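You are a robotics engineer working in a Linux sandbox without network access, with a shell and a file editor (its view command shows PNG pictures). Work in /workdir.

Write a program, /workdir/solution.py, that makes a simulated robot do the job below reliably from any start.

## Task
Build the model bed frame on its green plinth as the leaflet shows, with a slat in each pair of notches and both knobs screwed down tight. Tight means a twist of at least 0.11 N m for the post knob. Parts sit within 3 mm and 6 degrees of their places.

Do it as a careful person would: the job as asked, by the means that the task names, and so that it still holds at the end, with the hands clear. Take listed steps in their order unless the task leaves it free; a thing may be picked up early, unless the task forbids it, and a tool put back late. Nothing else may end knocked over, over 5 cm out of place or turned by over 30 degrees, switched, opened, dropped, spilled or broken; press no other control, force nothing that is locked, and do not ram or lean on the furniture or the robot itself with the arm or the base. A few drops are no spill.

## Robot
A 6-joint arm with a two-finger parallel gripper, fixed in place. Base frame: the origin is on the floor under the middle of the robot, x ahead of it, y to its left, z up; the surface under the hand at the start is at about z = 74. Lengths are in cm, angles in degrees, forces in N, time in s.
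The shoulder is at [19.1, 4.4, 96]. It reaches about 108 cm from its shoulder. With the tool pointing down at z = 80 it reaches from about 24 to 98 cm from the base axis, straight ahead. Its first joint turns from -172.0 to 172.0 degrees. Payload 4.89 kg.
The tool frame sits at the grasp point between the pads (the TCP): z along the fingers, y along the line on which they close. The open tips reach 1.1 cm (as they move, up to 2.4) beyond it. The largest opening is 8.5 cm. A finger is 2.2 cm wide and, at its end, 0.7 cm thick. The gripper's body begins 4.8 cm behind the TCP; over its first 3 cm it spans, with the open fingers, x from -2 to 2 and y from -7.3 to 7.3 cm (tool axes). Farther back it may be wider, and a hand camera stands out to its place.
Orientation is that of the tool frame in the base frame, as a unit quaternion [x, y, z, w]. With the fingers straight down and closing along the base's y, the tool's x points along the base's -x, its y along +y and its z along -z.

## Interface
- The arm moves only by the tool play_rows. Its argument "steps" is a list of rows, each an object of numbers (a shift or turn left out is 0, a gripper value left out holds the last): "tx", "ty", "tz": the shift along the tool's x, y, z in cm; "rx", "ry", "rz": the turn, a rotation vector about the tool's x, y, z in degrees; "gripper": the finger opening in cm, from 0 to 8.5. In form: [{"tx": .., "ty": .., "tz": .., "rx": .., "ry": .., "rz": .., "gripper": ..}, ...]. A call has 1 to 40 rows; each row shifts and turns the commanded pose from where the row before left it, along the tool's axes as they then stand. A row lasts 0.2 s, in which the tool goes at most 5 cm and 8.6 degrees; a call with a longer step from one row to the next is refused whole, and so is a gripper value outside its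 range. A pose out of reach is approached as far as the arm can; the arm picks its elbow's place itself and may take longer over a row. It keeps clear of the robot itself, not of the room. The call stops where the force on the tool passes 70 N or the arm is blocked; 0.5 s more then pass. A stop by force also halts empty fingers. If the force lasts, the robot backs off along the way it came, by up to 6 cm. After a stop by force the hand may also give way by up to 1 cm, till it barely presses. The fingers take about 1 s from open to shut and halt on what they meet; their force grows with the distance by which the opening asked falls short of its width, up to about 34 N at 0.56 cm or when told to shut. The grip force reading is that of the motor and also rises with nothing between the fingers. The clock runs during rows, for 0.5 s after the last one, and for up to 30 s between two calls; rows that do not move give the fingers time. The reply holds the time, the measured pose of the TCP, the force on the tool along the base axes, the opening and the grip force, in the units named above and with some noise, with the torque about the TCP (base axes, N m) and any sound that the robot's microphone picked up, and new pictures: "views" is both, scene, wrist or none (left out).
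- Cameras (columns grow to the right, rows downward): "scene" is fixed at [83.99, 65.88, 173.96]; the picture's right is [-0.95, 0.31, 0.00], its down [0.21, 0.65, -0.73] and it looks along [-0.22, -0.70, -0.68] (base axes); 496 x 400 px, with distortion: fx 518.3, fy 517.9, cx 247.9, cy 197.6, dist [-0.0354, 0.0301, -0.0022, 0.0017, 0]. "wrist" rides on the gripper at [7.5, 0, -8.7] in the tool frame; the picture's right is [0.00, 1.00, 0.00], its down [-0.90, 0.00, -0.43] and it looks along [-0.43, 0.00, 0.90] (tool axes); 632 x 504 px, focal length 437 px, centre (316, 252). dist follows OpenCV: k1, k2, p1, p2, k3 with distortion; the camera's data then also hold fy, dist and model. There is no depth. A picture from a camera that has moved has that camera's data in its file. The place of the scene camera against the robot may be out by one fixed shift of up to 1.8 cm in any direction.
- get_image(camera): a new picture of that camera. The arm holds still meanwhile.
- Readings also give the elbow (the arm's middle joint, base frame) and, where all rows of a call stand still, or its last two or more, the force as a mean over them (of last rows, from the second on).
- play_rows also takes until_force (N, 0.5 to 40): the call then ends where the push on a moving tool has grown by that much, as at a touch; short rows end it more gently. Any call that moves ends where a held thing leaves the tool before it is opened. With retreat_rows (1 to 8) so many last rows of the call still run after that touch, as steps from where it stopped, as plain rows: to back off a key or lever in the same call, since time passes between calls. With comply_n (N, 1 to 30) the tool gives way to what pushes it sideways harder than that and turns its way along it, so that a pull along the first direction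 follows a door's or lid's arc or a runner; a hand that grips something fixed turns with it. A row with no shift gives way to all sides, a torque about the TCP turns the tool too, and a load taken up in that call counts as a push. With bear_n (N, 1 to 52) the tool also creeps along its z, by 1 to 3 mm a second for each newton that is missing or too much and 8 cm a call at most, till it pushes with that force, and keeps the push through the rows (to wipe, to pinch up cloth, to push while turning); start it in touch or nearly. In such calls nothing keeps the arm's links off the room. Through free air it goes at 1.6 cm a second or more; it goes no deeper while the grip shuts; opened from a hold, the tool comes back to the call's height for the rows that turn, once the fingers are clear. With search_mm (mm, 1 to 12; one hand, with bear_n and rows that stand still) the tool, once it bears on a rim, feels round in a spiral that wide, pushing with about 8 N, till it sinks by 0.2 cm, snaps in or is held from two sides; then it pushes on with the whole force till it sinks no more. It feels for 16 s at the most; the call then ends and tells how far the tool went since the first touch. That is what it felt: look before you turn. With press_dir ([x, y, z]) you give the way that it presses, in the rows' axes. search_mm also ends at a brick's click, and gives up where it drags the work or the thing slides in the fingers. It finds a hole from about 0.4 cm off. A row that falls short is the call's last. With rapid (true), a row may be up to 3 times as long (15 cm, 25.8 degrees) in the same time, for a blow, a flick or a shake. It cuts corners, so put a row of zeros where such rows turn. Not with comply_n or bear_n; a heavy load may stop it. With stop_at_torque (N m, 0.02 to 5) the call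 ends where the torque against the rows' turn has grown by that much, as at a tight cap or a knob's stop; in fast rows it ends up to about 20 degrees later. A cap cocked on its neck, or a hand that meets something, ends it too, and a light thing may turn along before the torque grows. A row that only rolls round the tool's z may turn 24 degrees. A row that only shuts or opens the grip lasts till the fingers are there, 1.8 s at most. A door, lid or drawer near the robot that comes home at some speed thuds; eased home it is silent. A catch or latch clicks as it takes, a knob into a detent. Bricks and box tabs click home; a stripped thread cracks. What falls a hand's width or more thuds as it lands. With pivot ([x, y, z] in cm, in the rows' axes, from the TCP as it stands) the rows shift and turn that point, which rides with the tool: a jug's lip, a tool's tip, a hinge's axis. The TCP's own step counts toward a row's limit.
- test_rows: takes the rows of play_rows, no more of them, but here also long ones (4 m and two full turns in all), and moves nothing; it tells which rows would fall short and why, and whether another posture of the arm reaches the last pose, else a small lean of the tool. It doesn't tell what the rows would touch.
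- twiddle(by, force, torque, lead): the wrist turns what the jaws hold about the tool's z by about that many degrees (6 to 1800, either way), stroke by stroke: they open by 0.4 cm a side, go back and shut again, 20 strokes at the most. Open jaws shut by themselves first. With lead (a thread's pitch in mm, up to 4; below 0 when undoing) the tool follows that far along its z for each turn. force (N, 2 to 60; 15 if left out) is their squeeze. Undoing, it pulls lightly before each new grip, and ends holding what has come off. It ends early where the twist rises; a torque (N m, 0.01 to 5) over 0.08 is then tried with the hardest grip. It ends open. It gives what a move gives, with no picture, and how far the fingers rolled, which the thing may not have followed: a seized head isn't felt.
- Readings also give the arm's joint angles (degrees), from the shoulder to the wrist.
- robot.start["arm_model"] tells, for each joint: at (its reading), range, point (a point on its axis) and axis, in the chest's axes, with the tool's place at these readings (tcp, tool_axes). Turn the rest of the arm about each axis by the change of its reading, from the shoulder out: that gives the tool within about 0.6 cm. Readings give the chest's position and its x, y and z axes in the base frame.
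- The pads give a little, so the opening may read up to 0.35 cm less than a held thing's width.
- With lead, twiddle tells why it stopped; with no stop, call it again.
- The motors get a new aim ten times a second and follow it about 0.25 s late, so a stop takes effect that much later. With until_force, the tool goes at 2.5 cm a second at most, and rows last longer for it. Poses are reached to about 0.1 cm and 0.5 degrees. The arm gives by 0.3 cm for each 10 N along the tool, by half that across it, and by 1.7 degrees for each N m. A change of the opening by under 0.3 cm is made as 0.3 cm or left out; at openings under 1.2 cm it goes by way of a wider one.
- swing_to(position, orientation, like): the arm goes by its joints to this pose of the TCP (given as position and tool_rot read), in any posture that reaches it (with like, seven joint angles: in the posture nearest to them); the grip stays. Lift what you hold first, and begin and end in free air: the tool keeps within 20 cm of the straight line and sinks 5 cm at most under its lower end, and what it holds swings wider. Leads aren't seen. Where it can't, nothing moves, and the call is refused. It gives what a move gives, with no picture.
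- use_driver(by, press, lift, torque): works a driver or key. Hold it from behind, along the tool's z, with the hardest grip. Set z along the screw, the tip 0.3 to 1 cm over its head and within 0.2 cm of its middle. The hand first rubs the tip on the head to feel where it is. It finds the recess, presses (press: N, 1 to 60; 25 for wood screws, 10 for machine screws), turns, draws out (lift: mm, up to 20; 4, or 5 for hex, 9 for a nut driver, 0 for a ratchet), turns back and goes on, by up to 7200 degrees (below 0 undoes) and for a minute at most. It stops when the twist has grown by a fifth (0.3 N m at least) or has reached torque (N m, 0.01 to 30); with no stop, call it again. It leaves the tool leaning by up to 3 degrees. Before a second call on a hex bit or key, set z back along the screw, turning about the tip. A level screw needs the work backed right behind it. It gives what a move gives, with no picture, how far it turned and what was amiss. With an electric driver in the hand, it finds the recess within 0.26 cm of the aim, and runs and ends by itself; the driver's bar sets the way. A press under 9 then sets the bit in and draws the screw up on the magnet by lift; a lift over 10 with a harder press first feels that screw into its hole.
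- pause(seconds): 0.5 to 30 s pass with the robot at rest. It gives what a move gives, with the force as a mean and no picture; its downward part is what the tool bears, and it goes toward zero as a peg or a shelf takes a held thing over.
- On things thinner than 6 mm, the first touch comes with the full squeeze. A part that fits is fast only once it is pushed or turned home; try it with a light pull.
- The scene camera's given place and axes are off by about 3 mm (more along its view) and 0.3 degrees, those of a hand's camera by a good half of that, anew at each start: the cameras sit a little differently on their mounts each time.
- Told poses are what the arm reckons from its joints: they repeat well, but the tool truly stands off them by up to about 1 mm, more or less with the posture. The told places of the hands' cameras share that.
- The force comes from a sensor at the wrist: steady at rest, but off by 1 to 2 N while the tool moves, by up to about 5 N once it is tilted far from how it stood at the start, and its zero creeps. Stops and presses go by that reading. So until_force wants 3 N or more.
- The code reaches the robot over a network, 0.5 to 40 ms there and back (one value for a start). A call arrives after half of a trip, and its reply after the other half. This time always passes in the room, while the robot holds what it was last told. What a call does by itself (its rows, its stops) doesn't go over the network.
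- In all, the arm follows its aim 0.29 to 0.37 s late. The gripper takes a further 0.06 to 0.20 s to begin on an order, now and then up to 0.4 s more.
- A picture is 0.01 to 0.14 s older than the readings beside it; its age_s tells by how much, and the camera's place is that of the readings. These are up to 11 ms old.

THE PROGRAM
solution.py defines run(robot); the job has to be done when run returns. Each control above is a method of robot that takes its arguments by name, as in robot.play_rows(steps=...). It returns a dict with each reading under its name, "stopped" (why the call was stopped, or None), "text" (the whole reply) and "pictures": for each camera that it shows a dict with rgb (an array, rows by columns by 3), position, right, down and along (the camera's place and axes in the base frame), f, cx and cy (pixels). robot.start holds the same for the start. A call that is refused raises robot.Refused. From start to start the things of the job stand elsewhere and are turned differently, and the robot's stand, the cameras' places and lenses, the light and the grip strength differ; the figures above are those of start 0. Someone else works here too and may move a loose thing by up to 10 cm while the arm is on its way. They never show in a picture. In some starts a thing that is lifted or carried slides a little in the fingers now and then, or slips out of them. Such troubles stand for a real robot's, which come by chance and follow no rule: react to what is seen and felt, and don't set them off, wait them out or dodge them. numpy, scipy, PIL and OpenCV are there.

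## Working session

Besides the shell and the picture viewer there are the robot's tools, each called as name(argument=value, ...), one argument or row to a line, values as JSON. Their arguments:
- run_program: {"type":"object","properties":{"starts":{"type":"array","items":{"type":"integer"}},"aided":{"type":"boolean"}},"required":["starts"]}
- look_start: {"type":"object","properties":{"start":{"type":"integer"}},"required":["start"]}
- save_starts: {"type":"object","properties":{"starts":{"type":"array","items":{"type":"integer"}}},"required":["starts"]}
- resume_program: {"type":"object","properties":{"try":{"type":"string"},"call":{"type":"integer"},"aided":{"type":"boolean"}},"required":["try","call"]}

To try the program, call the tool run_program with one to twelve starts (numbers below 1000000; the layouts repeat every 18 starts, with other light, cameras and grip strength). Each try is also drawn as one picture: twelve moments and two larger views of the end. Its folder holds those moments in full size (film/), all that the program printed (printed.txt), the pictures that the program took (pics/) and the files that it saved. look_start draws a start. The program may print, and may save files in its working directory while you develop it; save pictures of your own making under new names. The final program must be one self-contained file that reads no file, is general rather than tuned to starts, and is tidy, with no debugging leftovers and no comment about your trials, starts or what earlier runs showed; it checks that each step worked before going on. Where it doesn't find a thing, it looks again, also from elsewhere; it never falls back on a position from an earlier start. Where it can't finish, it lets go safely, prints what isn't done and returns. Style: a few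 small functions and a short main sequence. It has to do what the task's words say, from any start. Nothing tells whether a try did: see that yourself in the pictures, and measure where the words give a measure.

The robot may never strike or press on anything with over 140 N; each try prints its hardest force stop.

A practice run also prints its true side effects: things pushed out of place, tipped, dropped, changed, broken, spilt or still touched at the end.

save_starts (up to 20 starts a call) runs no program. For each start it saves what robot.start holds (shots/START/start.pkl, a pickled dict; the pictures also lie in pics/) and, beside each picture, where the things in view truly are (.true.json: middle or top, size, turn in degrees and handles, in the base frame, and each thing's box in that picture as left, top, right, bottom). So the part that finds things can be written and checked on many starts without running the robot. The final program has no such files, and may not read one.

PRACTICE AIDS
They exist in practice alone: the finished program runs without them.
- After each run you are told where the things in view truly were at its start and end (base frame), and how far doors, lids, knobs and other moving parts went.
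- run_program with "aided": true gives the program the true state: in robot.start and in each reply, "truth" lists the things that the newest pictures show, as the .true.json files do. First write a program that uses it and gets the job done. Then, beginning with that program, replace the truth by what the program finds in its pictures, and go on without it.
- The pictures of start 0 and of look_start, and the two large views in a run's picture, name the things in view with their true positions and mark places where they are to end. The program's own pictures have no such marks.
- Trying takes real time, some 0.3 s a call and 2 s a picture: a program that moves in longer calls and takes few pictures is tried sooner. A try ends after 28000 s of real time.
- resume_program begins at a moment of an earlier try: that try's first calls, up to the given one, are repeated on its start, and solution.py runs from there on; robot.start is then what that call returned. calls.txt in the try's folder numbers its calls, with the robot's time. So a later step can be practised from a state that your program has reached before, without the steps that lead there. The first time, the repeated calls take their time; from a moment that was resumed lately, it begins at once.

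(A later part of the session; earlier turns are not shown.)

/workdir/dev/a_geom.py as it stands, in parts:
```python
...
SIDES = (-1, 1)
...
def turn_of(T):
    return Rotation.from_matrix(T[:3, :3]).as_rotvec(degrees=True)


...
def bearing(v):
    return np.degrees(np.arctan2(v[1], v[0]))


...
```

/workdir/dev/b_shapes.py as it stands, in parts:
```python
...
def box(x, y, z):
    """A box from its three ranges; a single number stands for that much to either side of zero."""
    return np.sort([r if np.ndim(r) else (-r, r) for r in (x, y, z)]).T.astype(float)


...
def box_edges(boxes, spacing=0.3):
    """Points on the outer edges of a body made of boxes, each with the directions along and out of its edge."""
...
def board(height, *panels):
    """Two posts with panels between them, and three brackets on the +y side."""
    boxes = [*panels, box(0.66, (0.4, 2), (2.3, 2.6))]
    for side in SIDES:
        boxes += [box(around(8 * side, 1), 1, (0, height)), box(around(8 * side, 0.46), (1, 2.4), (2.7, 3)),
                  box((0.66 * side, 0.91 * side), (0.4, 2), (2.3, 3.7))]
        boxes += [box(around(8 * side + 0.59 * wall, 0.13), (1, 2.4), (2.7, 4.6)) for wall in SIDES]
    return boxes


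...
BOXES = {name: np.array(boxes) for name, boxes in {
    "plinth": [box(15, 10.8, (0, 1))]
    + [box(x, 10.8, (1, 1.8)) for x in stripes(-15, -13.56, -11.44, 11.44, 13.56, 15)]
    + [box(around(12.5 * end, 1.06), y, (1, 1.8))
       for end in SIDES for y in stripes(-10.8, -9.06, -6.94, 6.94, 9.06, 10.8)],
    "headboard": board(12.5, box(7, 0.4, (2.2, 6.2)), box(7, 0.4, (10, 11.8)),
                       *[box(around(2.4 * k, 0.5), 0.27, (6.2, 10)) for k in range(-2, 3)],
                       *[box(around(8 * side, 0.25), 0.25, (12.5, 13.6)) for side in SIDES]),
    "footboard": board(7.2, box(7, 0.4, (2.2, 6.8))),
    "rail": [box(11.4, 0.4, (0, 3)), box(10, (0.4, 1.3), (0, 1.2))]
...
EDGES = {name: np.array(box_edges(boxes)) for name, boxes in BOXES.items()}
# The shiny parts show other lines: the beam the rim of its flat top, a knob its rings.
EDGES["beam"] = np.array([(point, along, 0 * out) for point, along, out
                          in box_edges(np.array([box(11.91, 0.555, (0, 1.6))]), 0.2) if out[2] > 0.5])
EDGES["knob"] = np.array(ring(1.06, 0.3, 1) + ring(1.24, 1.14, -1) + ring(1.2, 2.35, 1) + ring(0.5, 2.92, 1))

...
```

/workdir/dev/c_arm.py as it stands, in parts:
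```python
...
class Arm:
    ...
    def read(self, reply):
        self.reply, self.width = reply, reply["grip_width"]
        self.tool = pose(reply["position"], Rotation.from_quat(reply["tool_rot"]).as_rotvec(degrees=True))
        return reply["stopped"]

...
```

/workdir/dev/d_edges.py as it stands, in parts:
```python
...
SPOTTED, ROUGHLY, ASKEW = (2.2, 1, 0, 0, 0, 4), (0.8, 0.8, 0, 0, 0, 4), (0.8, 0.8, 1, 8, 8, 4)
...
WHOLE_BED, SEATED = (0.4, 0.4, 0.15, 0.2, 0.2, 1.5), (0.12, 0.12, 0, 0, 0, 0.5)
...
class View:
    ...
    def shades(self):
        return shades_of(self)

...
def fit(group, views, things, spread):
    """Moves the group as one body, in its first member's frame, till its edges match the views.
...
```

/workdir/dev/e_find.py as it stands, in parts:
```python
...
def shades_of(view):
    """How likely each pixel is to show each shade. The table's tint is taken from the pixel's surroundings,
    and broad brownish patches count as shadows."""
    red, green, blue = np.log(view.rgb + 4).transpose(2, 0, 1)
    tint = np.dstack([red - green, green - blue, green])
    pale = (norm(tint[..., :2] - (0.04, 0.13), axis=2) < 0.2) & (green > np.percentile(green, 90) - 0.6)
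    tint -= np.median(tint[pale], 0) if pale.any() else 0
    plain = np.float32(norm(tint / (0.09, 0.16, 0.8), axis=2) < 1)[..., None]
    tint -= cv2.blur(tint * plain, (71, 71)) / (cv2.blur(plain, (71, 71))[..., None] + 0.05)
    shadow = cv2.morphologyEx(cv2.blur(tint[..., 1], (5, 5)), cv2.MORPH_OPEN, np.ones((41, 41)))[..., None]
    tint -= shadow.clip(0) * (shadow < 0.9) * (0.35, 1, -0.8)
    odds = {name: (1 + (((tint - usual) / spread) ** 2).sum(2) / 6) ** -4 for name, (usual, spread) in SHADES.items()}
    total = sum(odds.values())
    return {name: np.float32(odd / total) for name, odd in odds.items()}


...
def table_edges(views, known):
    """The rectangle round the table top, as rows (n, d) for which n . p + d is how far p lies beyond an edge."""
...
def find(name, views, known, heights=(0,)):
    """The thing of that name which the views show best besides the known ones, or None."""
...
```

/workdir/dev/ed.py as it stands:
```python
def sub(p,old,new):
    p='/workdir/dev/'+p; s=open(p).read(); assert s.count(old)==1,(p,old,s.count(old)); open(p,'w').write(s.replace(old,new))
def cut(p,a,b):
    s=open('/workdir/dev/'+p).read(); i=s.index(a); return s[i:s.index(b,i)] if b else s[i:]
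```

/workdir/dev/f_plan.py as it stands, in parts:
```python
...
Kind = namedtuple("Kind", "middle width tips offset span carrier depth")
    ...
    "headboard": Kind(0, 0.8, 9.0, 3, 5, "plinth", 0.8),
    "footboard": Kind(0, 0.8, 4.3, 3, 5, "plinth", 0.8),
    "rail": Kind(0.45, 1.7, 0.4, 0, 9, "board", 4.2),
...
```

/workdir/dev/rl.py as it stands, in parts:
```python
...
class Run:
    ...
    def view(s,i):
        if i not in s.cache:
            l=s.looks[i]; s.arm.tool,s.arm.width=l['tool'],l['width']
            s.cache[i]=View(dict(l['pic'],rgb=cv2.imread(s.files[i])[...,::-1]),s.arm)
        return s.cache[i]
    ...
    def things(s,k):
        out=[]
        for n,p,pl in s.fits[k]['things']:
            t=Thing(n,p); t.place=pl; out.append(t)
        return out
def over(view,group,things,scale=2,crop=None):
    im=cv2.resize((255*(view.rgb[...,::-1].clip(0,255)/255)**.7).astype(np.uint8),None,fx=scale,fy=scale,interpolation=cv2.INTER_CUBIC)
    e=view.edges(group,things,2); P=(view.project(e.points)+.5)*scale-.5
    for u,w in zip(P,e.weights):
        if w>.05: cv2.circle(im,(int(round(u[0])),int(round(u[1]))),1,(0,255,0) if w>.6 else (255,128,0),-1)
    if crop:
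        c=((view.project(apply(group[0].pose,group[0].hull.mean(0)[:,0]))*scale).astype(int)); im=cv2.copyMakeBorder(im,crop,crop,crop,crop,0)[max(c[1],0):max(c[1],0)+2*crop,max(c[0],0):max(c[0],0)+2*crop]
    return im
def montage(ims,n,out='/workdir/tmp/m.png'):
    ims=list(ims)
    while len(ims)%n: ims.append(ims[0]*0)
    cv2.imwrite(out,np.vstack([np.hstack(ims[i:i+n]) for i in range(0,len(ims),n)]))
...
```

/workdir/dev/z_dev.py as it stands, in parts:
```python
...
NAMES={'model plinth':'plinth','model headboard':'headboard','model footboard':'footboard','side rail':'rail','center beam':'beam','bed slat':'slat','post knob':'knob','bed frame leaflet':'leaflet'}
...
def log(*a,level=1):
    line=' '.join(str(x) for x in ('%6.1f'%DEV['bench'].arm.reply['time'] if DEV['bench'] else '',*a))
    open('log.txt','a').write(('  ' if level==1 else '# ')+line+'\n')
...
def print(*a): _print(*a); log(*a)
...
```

View /workdir/tmp/m.png

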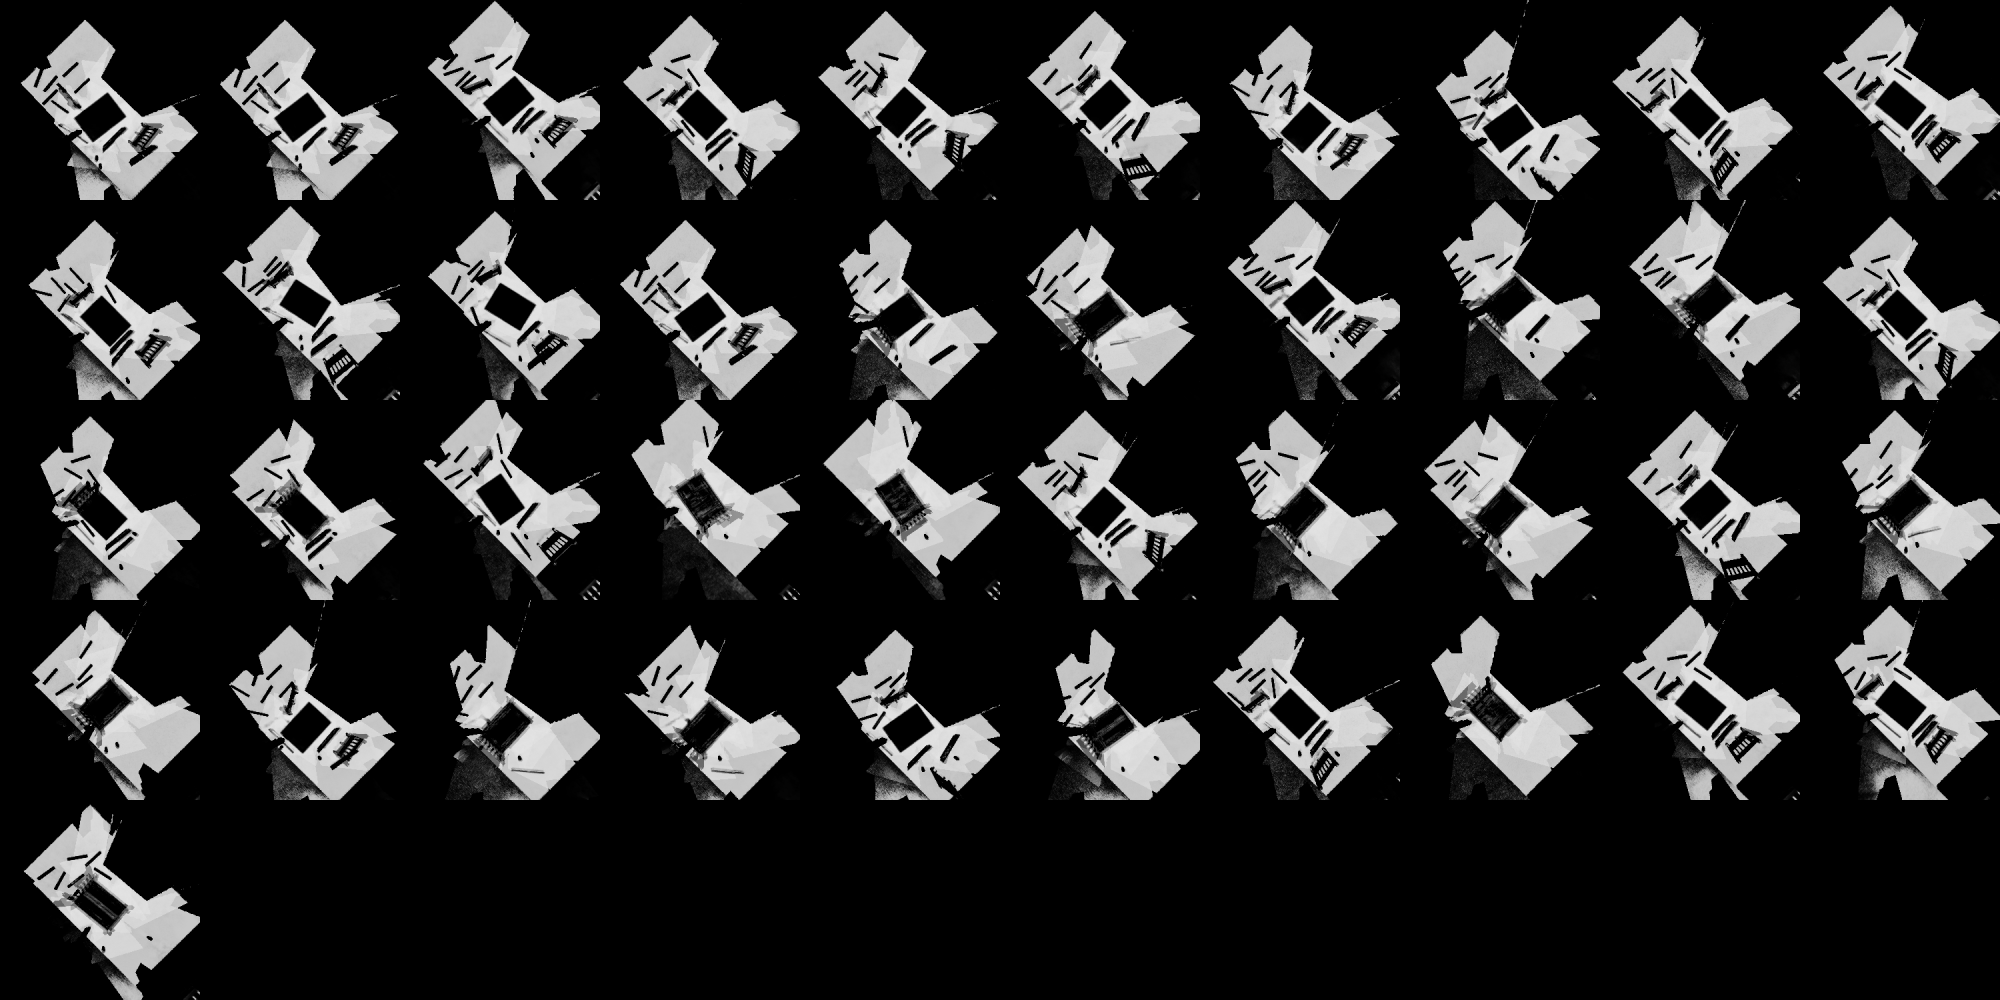

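```bash
cd /workdir; cat > tmp/h7.py <<'E'
from rl import *
def raw(view):
    red, green, blue = np.log(view.rgb + 4).transpose(2, 0, 1)
    tint = np.dstack([red - green, green - blue, green])
    pale = (norm(tint[..., :2] - (0.04, 0.13), axis=2) < 0.2) & (green > np.percentile(green, 90) - 0.6)
    return tint - np.median(tint[pale], 0)
ims=[]
for run in ('022_start57','021_start38','021_start37','022_start66'):
    r=Run(run); idx=[i for i,l in enumerate(r.looks) if 'map_table' in l['why']][:3]+[i for i,l in enumerate(r.looks) if 'sweep' in l['why']][:1]
    for i in idx:
        v=r.view(i); t=raw(v); b=t[...,2]+.8*t[...,1]
        im=cv2.applyColorMap(np.uint8(((b+1.5)/2).clip(0,1)*255),cv2.COLORMAP_JET); im[v.shades['table']<.5]=0
        im[(abs(b+.55)<.02)&(v.shades['table']>=.5)]=255
        ims+=[cv2.resize(im,(400,320))]
montage(ims,4)
E
./py tmp/h7.py
```

```text
(no output)
```

View /workdir/tmp/m.png

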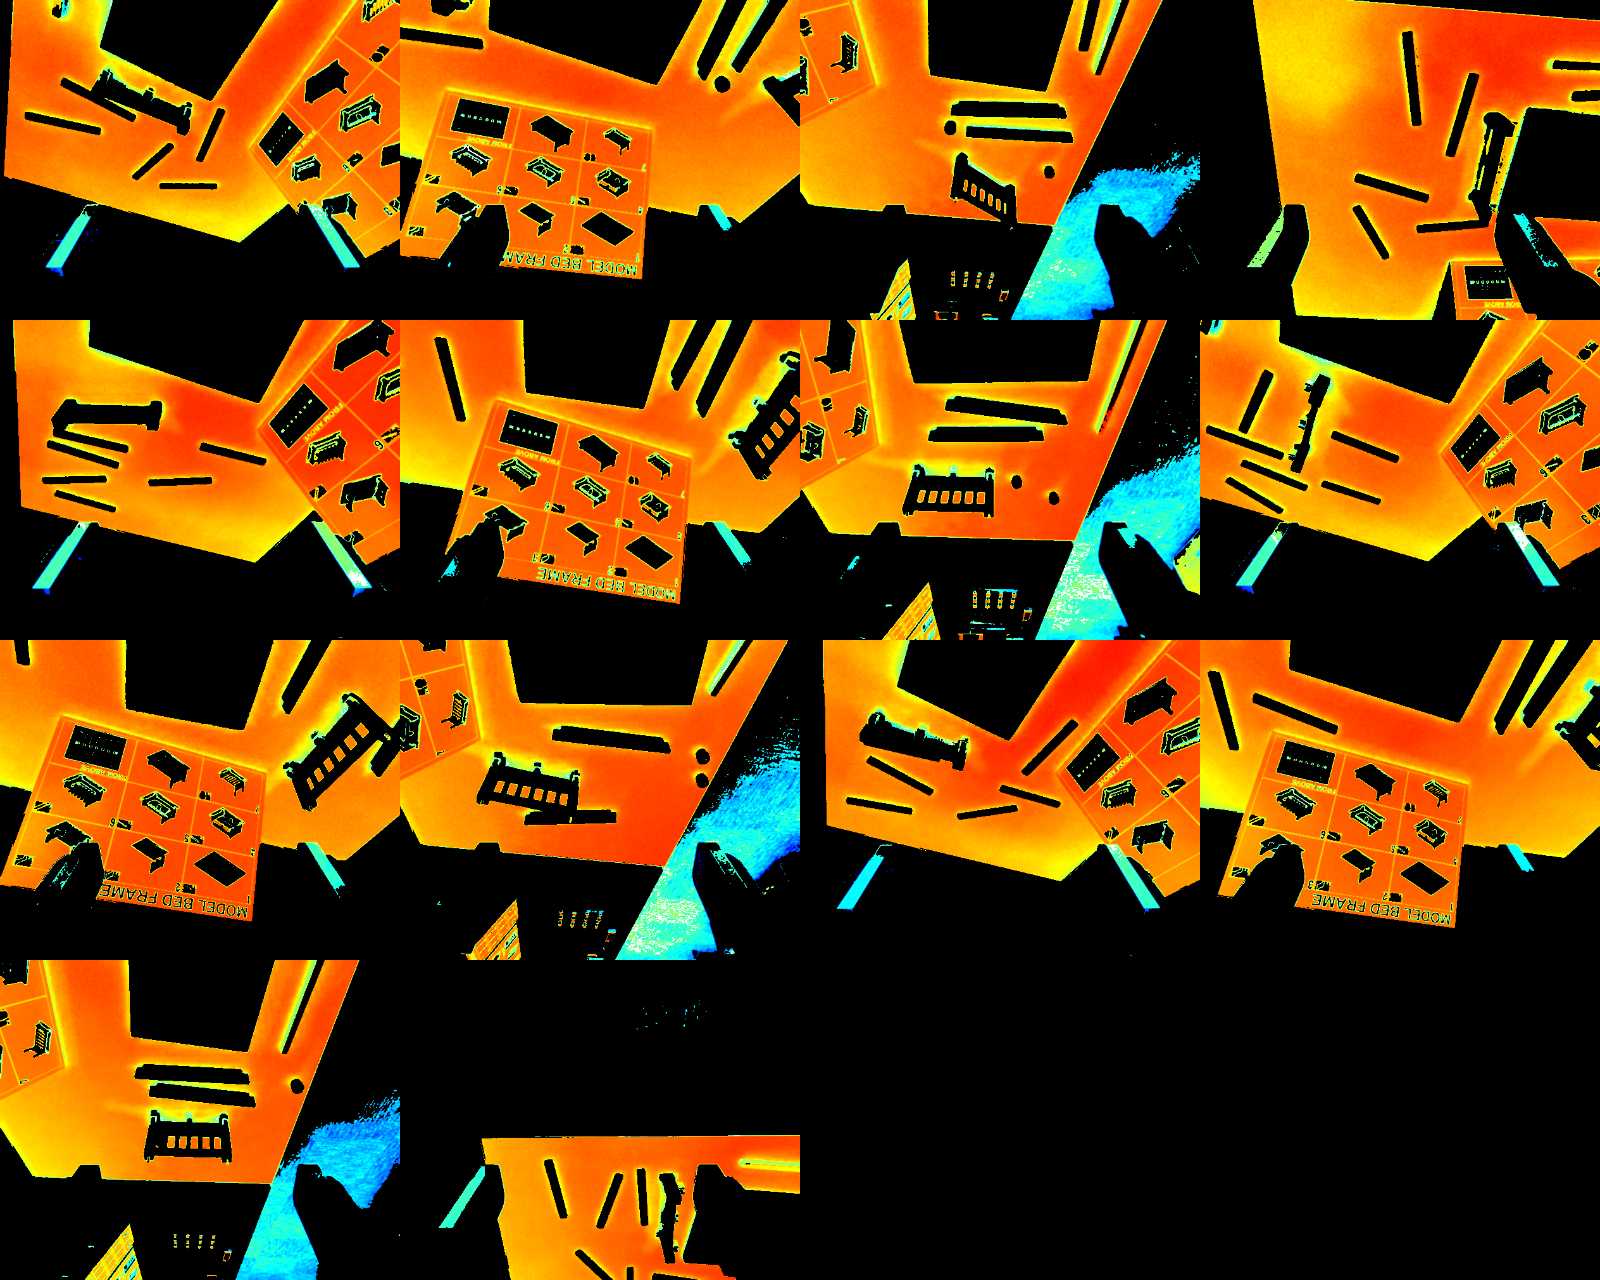

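```bash
cd /workdir; cat > tmp/p1.py <<'E'
from ed import *
sub('e_find.py','''    tint -= np.median(tint[pale], 0) if pale.any() else 0
''','''    tint -= np.median(tint[pale], 0) if pale.any() else 0
    brighter_than_floor = tint @ (0, 0.8, 1) > -0.38
''')
sub('e_find.py','''    total = sum(odds.values())
''','''    total = sum(odds.values())
    odds["table"] *= brighter_than_floor
''')
sub('b_shapes.py',cut('b_shapes.py','# The shiny parts','EDGES["knob"]'),'''# Shiny parts show other lines: the beam the ends of its flat top, a knob its rings.
EDGES["beam"] = np.array([edge for edge in EDGES["beam"] if edge[1] @ X and edge[2] @ Z > 0]
                         + [((11.91 * end, y, 1.6), Y, 0 * Z) for end in SIDES for y in np.linspace(-0.5, 0.5, 11)])
''')
E
./py tmp/p1.py
cat > tmp/h4.py <<'E'
from rl import *
def surveys(r):
    idx=[i for i,l in enumerate(r.looks) if 'map_table' in l['why']]
    return [idx[i:i+7] for i in range(0,len(idx)-6,7)]
print(EDGES['beam'].shape)
for d in sorted(glob.glob('/workdir/runs/02[12]_*')):
    r=Run(d.split('/')[-1]); out=[]
    leaf=[t for t in r.things(len(r.fits)-1) if t.name=='leaflet']
    for S in surveys(r)[:4]:
        V=[r.view(i) for i in S]
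        if not leaf: leaf=[find('leaflet',V,r.things(len(r.fits)-1)[:1])]
        T=table_edges(V,leaf); 
        size=sorted([-(T[0,3]+T[2,3]),-(T[1,3]+T[3,3])]); ok=abs(size[0]-71.3)<1.2 and abs(size[1]-119.7)<1.5 and abs(bearing(T[0])%90-45)<1.2
        out.append('ok' if ok else '%.1f x %.1f a%.1f'%(*size,bearing(T[0])%90))
    print(d[-11:],out)
E
time ./py tmp/h4.py
```

```text
(182, 3, 3)
021_start37 ['ok', 'ok']
021_start38 ['ok']
021_start39 ['ok']
021_start42 ['ok']
021_start43 ['ok']
021_start44 ['ok']
021_start46 ['ok']
021_start47 ['ok']
021_start48 ['ok']
021_start49 ['ok']
021_start50 ['ok']
021_start51 ['ok']
022_start55 ['ok', 'ok', 'ok']
022_start56 ['ok', 'ok', 'ok', 'ok']
022_start57 ['ok', 'ok', 'ok', 'ok']
022_start59 ['ok', 'ok', 'ok', 'ok']
022_start60 ['ok', 'ok', 'ok', 'ok']
022_start61 ['ok', 'ok', 'ok', 'ok']
022_start62 ['ok', 'ok', 'ok', 'ok']
022_start64 ['ok', 'ok']
022_start65 ['ok', 'ok']
022_start66 ['ok', 'ok', 'ok']
real	1m33.303s
user	1m27.564s
sys	0m5.682s
```

```bash
cd /workdir; awk '/ footboard$/{f=1} / rail$/{f=0} f' runs/022_start57/log.txt | grep -v "find \|bed_is\|map_table" | cut -c1-170 | head -48; echo; grep -n -B7 -A1 "on its stud" runs/022_start65/log.txt | cut -c1-170; grep -A12 "on its stud" runs/022_start65/log.txt | tail -9| cut -c1-170
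```

```text
   163.9 footboard
#  170.5    fit take footboard ROUGHLY v20 q0.94 [-0.01 -0.05 -0.  ] [-0.  0. -0.] truth [-0.01 -0.    0.  ] yaw -0.3 tilt 0
   177.5    STOP [49.17, -45.58, 91.33] stopped in row 4: the held thing left the tool; the commanded pose is now the measured one
   179.6 Trouble: the footboard slipped out.
   251.8 survey 2 12 [ 86.3 -22.6  36.4 117. ]
   251.8 footboard
#  286.3    fit take footboard ROUGHLY v33 q0.96 [-0.04 -0.03 -0.  ] [ 0.  -0.   0.1] truth [ 0.05 -0.08  0.  ] yaw -0.6 tilt 0
#  305.1    fit line_up footboard AS_GRIPPED v34 q0.67 [0.08 0.06 0.  ] [-0.  0. -0.] truth [-0.05 -0.08  0.01] yaw -0.1 tilt 0
#  305.1    fit line_up footboard SLID v34 q0.79 [ 0.09  0.04 -0.24] [-0.   0.7 -0.1] truth [-0.11 -0.07  0.25] yaw -0.0 tilt 0
#  305.1    fit line_up plinth WHOLE_BED v34 q0.91 [-0.12 -0.13  0.  ] [ 0. -0. -0.] 
   312.9    WIGGLE 0.00
   315.9    WIGGLE -0.56
#  315.9    down 0.05 
#  330.8    fit confirm plinth WHOLE_BED v36 q0.82 [-0.03  0.05  0.01] [ 0.   0.  -0.4] 
#  330.8    fit confirm footboard SEATED v36 q0.41 [-0.02 -0.05  0.  ] [0.  0.  0.2] truth [-0.01 -0.07  0.02] yaw 0.2 tilt 0
#  330.8    fit confirm footboard ASKEW v36 q0.44 [-0.11 -0.01 -0.19] [-0.6 -0.1  0.1] truth [ 0.08 -0.15  0.21] yaw 0.3 tilt 0
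   330.8 Trouble: the footboard doesn't sit in its place.
#  408.2    fit find_parts footboard ASKEW v48 q0.64 [-0.   -0.19  0.01] [-1.8 -0.2  0.1] 
   503.8 survey 2 12 [ 83.9 -30.5  35.5 117.1]
#  552.7    fit confirm plinth WHOLE_BED v58 q0.83 [-0.18  0.01  0.08] [ 0.  -0.1 -0.1] 
#  552.7    fit confirm footboard SEATED v58 q0.41 [ 0.   -0.07  0.  ] [0.  0.  0.2] truth [-0.01 -0.03 -0.03] yaw 0.3 tilt 0
#  552.7    fit confirm footboard ASKEW v58 q0.46 [ 0.01  0.12 -0.09] [ 3.7 -0.8 -0.1] truth [0.03 0.01 0.02] yaw 0.6 tilt 0
   552.7 Trouble: the footboard doesn't sit in its place.
#  628.0    fit find_parts footboard ASKEW v70 q0.68 [ 0.01 -0.16 -0.01] [-1.7 -0.   0. ] 
   628.0 survey 2 12 [ 61.9 131.4  73.2 -44.9]
#  659.5    fit confirm plinth WHOLE_BED v72 q0.86 [-0.21 -0.02  0.07] [ 0. -0.  0.] 
#  659.5    fit confirm footboard SEATED v72 q0.42 [ 0.01 -0.08 -0.  ] [0.  0.  0.1] truth [ 0.   -0.05 -0.07] yaw 0.3 tilt 0
#  659.5    fit confirm footboard ASKEW v72 q0.48 [-0.09 -0.02 -0.2 ] [-0.6  0.   0. ] truth [ 0.1  -0.14  0.14] yaw 0.4 tilt 0
   659.5 Trouble: the footboard doesn't sit in its place.
#  734.9    fit find_parts footboard ASKEW v84 q0.72 [ 0.02 -0.08 -0.07] [ 0.4 -0.2  0.1] 
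   734.9 survey 2 12 [ 86.5 -37.   35.8 117.2]
#  767.8    fit confirm plinth WHOLE_BED v86 q0.86 [-0.19  0.02  0.05] [ 0.  -0.  -0.1] 
#  767.8    fit confirm footboard SEATED v86 q0.45 [ 0.   -0.06 -0.  ] [0.  0.  0.2] truth [-0.01 -0.07 -0.05] yaw 0.3 tilt 0
#  767.8    fit confirm footboard ASKEW v86 q0.47 [-0.11 -0.   -0.2 ] [-0.5 -0.   0.1] truth [ 0.1  -0.16  0.15] yaw 0.3 tilt 0

135-#  889.5    fit take knob ROUGHLY v65 q0.95 [-0.02 -0.03  0.  ] [0. 0. 0.] truth [-0.02  0.03 -0.05] yaw 83.0 tilt 0
136-#  905.2    fit line_up knob AS_GRIPPED v66 q0.83 [ 0.07 -0.01 -0.  ] [ 0. -0. -0.] truth [-0.01 -0.    0.01] yaw 82.9 tilt 0
137-#  905.2    fit line_up knob SLID v66 q0.87 [ 0.16 -0.02 -0.08] [ 0.  -1.1  0. ] truth [-0.07  0.01  0.09] yaw 83.0 tilt 0
138-#  905.2    fit line_up plinth WHOLE_BED v66 q0.87 [-0.02 -0.06  0.07] [ 0.1 -0.   0.1] 
139-#  908.3    down 0.24 
140-#  916.2    fit tighten plinth WHOLE_BED v67 q0.87 [ 0.01 -0.1  -0.09] [ 0.  -0.1 -0. ] 
141-#  916.2    fit tighten knob ROUGHLY v67 q0.94 [-0.11  0.17  0.  ] [-0. -0.  0.] truth [ 0.01 -0.06 -0.15] yaw 84.0 tilt 0
142:   916.2 Trouble: the knob isn't on its stud.
143-#  926.0    fit bed_is_there plinth ROUGHLY v68 q0.79 [-0.01  0.05  0.  ] [-0.   0.   0.1] 
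#  962.4    find leaflet [ 79.5 -58.   74. ] -136
#  991.3    fit find_parts knob ASKEW v79 q0.85 [ 0.02 -0.06 -0.13] [-0.   1.1 -0. ] 
   991.3 survey 13 1 [ 78.5 -41.   41.7 112.4]
#  999.0    fit tighten plinth WHOLE_BED v80 q0.89 [ 0.05 -0.11 -0.02] [ 0.  -0.2  0. ] 
#  999.0    fit tighten knob ROUGHLY v80 q0.97 [-0.03 -0.01 -0.  ] [-0. -0.  0.] truth [-0.02  0.01 -0.02] yaw 84.0 tilt 0
  1003.1    twiddle 1070.0 None [46.28, -37.8, 91.27] [-0.3, 0.1, -0.1]
  1068.5    twiddle 900.0 None [46.19, -37.64, 91.03] [0.0, -0.1, -0.4]
  1131.8    twiddle 229.0 the twist at the wrist rose to the torque asked for [46.17, -37.75, 91.05] [0.1, 0.0, -0.9]
  1167.0    twiddle 1.0 the twist at the wrist rose to the torque asked for [46.19, -37.72, 91.07] [0.1, -0.2, -0.3]
```

```bash
cd /workdir; cat > tmp/h8.py <<'E'
from rl import *
for s in (55,59,60,64,66):
    r=Run('022_start%d'%s)
    lines=open(r.dir+'/log.txt').read().split('\n')
    for l in lines:
        if 'met something' in l or "isn't in the fingers" in l or 'where it was' in l:
            t=float(l.split()[0]); print(s,l.strip())
            before={}
            for k in r.looks:
                if k['time']<t-.01:
                    for x in k['truth']: before.setdefault(x['name'],[]).append((k['time'],x))
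            nm=[n for n,v in NAMES.items() if v in l][0]
            last=[k for k in r.looks if k['time']<=t][-1]
            print('   last look t%.1f tool'%last['time'],last['tool'][:3,3],[(x['centre'],x['yaw']) for x in last['truth'] if x['name']==nm and x['centre'][2]<77])
            aft=[]
            for k in [k for k in r.looks if k['time']>t][:12]:
                for x in k['truth']:
                    if x['name']==nm and x['centre'][2]<77 and (x['centre'],x['yaw']) not in aft: aft.append((x['centre'],x['yaw']))
            print('   after',aft)
E
./py tmp/h8.py
```

```text
55 230.9 Trouble: the fingers met something at the rail.
   last look t227.1 tool [ 74.57 -17.19  87.84] [([74.6, -17.2, 75.5], 136.0), ([95.5, -5.5, 75.5], 146.0)]
   after [([79.6, -20.1, 75.5], 136.0), ([95.5, -5.5, 75.5], 146.0)]
59 626.9 Trouble: the slat isn't in the fingers.
   last look t620.5 tool [ 64.78 -80.61  88.09] [([64.5, -86.8, 74.4], 168.0)]
   after [([68.9, -92.0, 74.4], 168.0)]
60 315.2 Trouble: the fingers met something at the beam.
   last look t310.7 tool [ 50.   -21.33  87.63] [([46.8, -26.2, 74.8], 56.0)]
   after [([53.5, -18.8, 74.8], 56.0)]
64 435.5 Trouble: the slat isn't in the fingers.
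   last look t429.4 tool [ 48.9  -28.78  87.55] [([49.3, -29.5, 74.4], -146.0), ([52.2, -57.7, 74.4], -124.0), ([55.5, -46.8, 74.4], -138.0), ([62.4, -59.4, 74.4], -135.0), ([35.7, -45.4, 74.4], 74.0)]
   after [([40.1, -27.8, 74.4], -147.0), ([52.2, -57.7, 74.4], -124.0), ([55.5, -46.8, 74.4], -138.0), ([62.4, -59.4, 74.4], -135.0), ([35.7, -45.4, 74.4], 74.0)]
66 524.1 Trouble: the slat isn't in the fingers.
   last look t514.4 tool [ 39.02 -52.94  87.56] [([39.7, -53.4, 74.4], -128.0), ([35.3, -59.2, 74.4], -151.0), ([25.1, -64.7, 74.4], -126.0), ([59.7, -75.4, 74.4], -133.0), ([48.1, -76.4, 74.4], 80.0), ([66.8, -64.4, 74.4], 122.0)]
   after [([46.9, -59.2, 74.4], -128.0), ([35.3, -59.2, 74.4], -151.0), ([25.1, -64.7, 74.4], -126.0), ([59.7, -75.4, 74.4], -133.0), ([48.1, -76.4, 74.4], 80.0), ([66.8, -64.4, 74.4], 122.0)]
```

```bash
cd /workdir; cat > tmp/h9.py <<'E'
from rl import *
r=Run('022_start57')
k=[k for k,f in enumerate(r.fits) if f['views']==[35,36] and f['kind']=='ASKEW'][0]
th=r.things(k); p=th[r.fits[k]['group'][0]]
montage([over(r.view(i),[p],th,2)[::,::] for i in (35,36)],2)
q={}
for d in sorted(glob.glob('/workdir/runs/02[012]_*')):
    r=Run(d.split('/')[-1])
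    for f in r.fits:
        if f['why'][0]=='find' or f['why'][0]=='confirm' : continue
        key=(f['why'][1] if f['why'][0] in('watch_bed','fit_either') else f['why'][0],f['things'][f['group'][0]][0],f['kind'])
        q.setdefault(key,[]).append(f['q'])
for k in sorted(q):
    if k[2] not in ('SLID','ASKEW'): a=np.sort(q[k]); print(*k,len(a),a[:4].round(2),'med %.2f'%np.median(a))
E
./py tmp/h9.py; grep -h -B4 "fit tighten plinth" runs/02[12]*/log.txt | grep down | awk '{printf "%s ",$4}'
```

```text
bed_is_there plinth ROUGHLY 65 [0.64 0.65 0.65 0.66] med 0.90
confirm beam SEATED 10 [0.83 0.87 0.9  0.92] med 0.96
confirm footboard SEATED 17 [0.27 0.29 0.33 0.38] med 0.45
confirm headboard SEATED 14 [0.51 0.52 0.63 0.66] med 0.73
confirm knob SEATED 16 [0.65 0.7  0.7  0.71] med 0.80
confirm plinth WHOLE_BED 142 [0.57 0.6  0.61 0.62] med 0.83
confirm rail SEATED 27 [0.79 0.83 0.85 0.85] med 0.94
confirm slat SEATED 58 [0.9  0.91 0.92 0.92] med 0.98
find_parts beam ROUGHLY 1 [0.99] med 0.99
find_parts knob ROUGHLY 40 [0.84 0.85 0.85 0.85] med 0.93
find_parts slat ROUGHLY 37 [0.44 0.48 0.49 0.56] med 0.92
line_up beam AS_GRIPPED 85 [0.5  0.51 0.53 0.54] med 0.94
line_up footboard AS_GRIPPED 14 [0.47 0.5  0.53 0.67] med 0.74
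line_up headboard AS_GRIPPED 14 [0.56 0.65 0.71 0.78] med 0.81
line_up knob AS_GRIPPED 16 [0.69 0.74 0.75 0.81] med 0.84
line_up plinth WHOLE_BED 220 [0.54 0.61 0.62 0.64] med 0.85
line_up rail AS_GRIPPED 27 [0.49 0.62 0.75 0.79] med 0.89
line_up slat AS_GRIPPED 64 [0.68 0.74 0.85 0.88] med 0.99
map_table plinth ROUGHLY 75 [0.5  0.52 0.53 0.53] med 0.79
map_table plinth WHOLE_BED 113 [0.38 0.45 0.46 0.68] med 0.86
take beam ROUGHLY 38 [0.69 0.76 0.78 0.82] med 0.96
take footboard ROUGHLY 15 [0.9  0.92 0.93 0.93] med 0.94
take headboard ROUGHLY 15 [0.88 0.89 0.89 0.91] med 0.94
take knob ROUGHLY 16 [0.85 0.85 0.85 0.87] med 0.88
take rail ROUGHLY 30 [0.34 0.93 0.95 0.95] med 0.98
take slat ROUGHLY 65 [0.55 0.86 0.89 0.9 ] med 1.00
tighten knob ROUGHLY 17 [0.82 0.88 0.88 0.88] med 0.93
tighten plinth WHOLE_BED 17 [0.77 0.77 0.78 0.81] med 0.87
-0.08 -0.00 0.22 -0.34 -0.10 -0.07 0.04 0.24 0.05 0.09 
```

View /workdir/tmp/m.png

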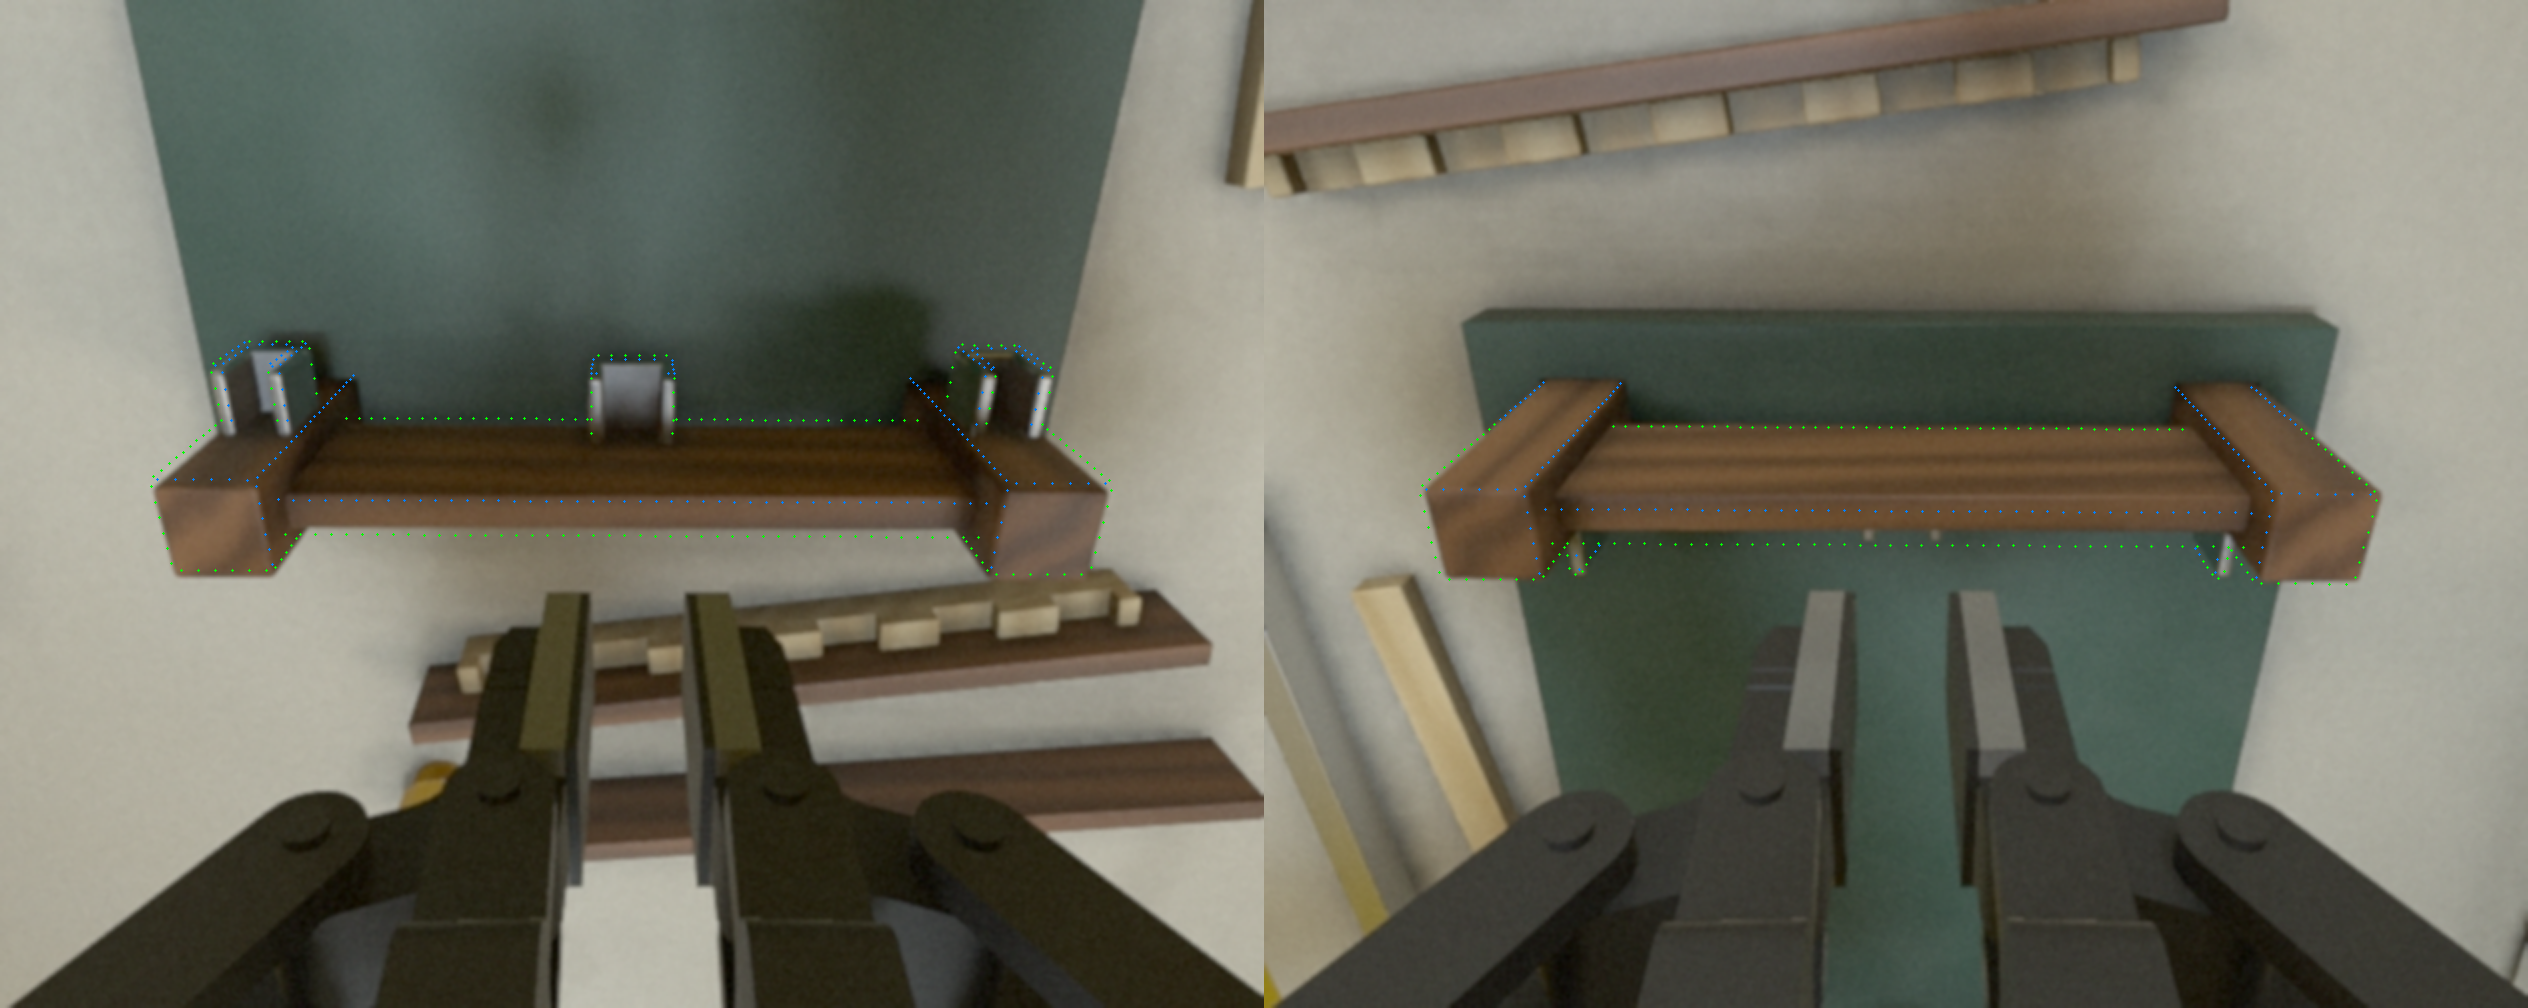

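```bash
cd /workdir; cat > tmp/i1.py <<'E'
from rl import *
import util
L=util.L
cases={'footboard':[],'headboard':[]}
for d in sorted(glob.glob('/workdir/runs/022_*'))[:6]:
    r=Run(d.split('/')[-1]); seen=set()
    for k,f in enumerate(r.fits):
        n=f['things'][f['group'][0]][0]
        if n in cases and f['kind']=='SEATED' and f['why'][0]=='fit_either' and n not in seen:
            seen.add(n); cases[n].append((r,k,[r.view(i) for i in f['views']]))
def test(name,boxes):
    L.BOXES[name]=np.array(boxes); L.EDGES[name]=np.array(box_edges(L.BOXES[name])); qs=[]
    for r,k,V in cases[name]:
        th=r.things(k); p=th[r.fits[k]['group'][0]]; qs.append(fit([p],V,th,SEATED))
    return np.array(qs)
for top in (6.0,6.1,6.2,6.3,6.4,6.6,6.8):
    for bot in (2.2,):
        print('top',top,bot,test('footboard',board(7.2,box(7,.4,(bot,top)))))
for bot in (2.0,2.1,2.3,2.4,2.6): print('bot',bot,test('footboard',board(7.2,box(7,.4,(bot,6.2)))))
for h in (7.0,7.1,7.3): print('h',h,test('footboard',board(h,box(7,.4,(2.2,6.2)))))
E
time ./py tmp/i1.py
```

```text
top 6.0 2.2 [0.593 0.697 0.416 0.583 0.733 0.271]
top 6.1 2.2 [0.771 0.802 0.444 0.681 0.876 0.257]
top 6.2 2.2 [0.863 0.866 0.528 0.754 0.862 0.259]
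top 6.3 2.2 [0.839 0.804 0.654 0.657 0.738 0.266]
top 6.4 2.2 [0.702 0.755 0.56  0.54  0.527 0.289]
top 6.6 2.2 [0.502 0.475 0.417 0.541 0.308 0.389]
top 6.8 2.2 [0.383 0.474 0.406 0.569 0.33  0.383]
bot 2.0 [0.691 0.697 0.485 0.637 0.774 0.264]
bot 2.1 [0.769 0.81  0.512 0.755 0.849 0.275]
bot 2.3 [0.878 0.874 0.61  0.734 0.85  0.267]
bot 2.4 [0.83  0.828 0.631 0.595 0.771 0.275]
bot 2.6 [0.732 0.742 0.508 0.575 0.527 0.28 ]
h 7.0 [0.787 0.81  0.473 0.692 0.774 0.258]
h 7.1 [0.799 0.846 0.531 0.755 0.854 0.235]
h 7.3 [0.784 0.838 0.524 0.726 0.806 0.266]
real	0m8.618s
user	0m8.505s
sys	0m0.104s
```

```bash
cd /workdir; cat > tmp/p1.py <<'E'
from ed import *
sub('b_shapes.py','''    boxes = [*panels, box(0.66''','''    boxes = [*panels, box(7, 0.4, (2.2, 6.2)), box(0.66''')
sub('b_shapes.py','''    "headboard": board(12.5, box(7, 0.4, (2.2, 6.2)), box(7, 0.4, (10, 11.8)),
''','''    "headboard": board(12.5, box(7, 0.4, (10, 11.8)),
''')
sub('b_shapes.py','board(7.2, box(7, 0.4, (2.2, 6.8)))','board(7.2)')
sub('f_plan.py','Kind(0, 0.8, 4.3, 3','Kind(0, 0.8, 3.9, 3')
E
./py tmp/p1.py
cat > tmp/h9.py <<'E'
from rl import *
ims=[]
for run,name in (('022_start61','footboard'),('022_start61','headboard')):
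    r=Run(run)
    k=[k for k,f in enumerate(r.fits) if f['things'][f['group'][0]][0]==name and f['kind']=='SEATED' and f['why'][0]=='fit_either'][0]
    th=r.things(k); p=th[r.fits[k]['group'][0]]; V=[r.view(i) for i in r.fits[k]['views']]
    p0=p.pose; q=fit([p],V,th,ASKEW); D=inv(p0)@p.pose; print(q,D[:3,3],turn_of(D),p0[:3,3],th[0].position,turn_of(th[0].pose),[t for t in r.looks[r.fits[k]['views'][0]]['truth'] if name in t['name']][0]['centre'])
    ims+=[over(v,[p],th,2)[100:800] for v in V]
montage(ims,2)
E
./py tmp/h9.py; grep calibrate runs/022*/log.txt
```

```text
0.8707234686162809 [ 0.056 -0.398 -0.116] [-0.07   0.011 -0.262] [ 77.514 -49.861  74.976] [ 68.389 -41.32   73.958] [ -0.057  -0.067 -43.108] [77.3, -49.6, 78.6]
0.7984832079138275 [ 0.023 -0.004 -0.112] [ 0.052  0.024 -0.132] [ 59.604 -33.014  74.982] [ 68.72  -41.568  74.002] [ -0.062  -0.077 -43.178] [60.1, -33.5, 81.8]
runs/022_start55/log.txt:    67.5 calibrate 1.00 [0.04 0.04 0.25] [-0.  0.  0.]
runs/022_start56/log.txt:    69.2 calibrate 1.00 [-0.02 -0.11  0.4 ] [-0.  0.  0.]
runs/022_start57/log.txt:    68.9 calibrate 0.99 [-0.04 -0.12 -0.36] [-0. -0. -0.]
runs/022_start59/log.txt:    68.9 calibrate 1.00 [-0.09  0.12 -0.09] [-0. -0. -0.]
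runs/022_start60/log.txt:    66.7 calibrate 1.00 [-0.13 -0.18 -0.09] [ 0. -0. -0.]
runs/022_start61/log.txt:    67.5 calibrate 1.00 [ 0.02 -0.11  0.06] [ 0. -0. -0.]
runs/022_start62/log.txt:    65.3 calibrate 1.00 [-0.04  0.04 -0.2 ] [-0. -0. -0.]
runs/022_start64/log.txt:    68.3 calibrate 1.00 [-0.11  0.15  0.28] [-0. -0. -0.]
runs/022_start65/log.txt:    65.8 calibrate 1.00 [-0.01 -0.05  0.2 ] [0. 0. 0.]
runs/022_start66/log.txt:    65.8 calibrate 1.00 [ 0.09 -0.21 -0.15] [0. 0. 0.]
runs/022_start66/log.txt:   199.1 calibrate 1.00 [ 0.07 -0.22 -0.15] [0. 0. 0.]
```

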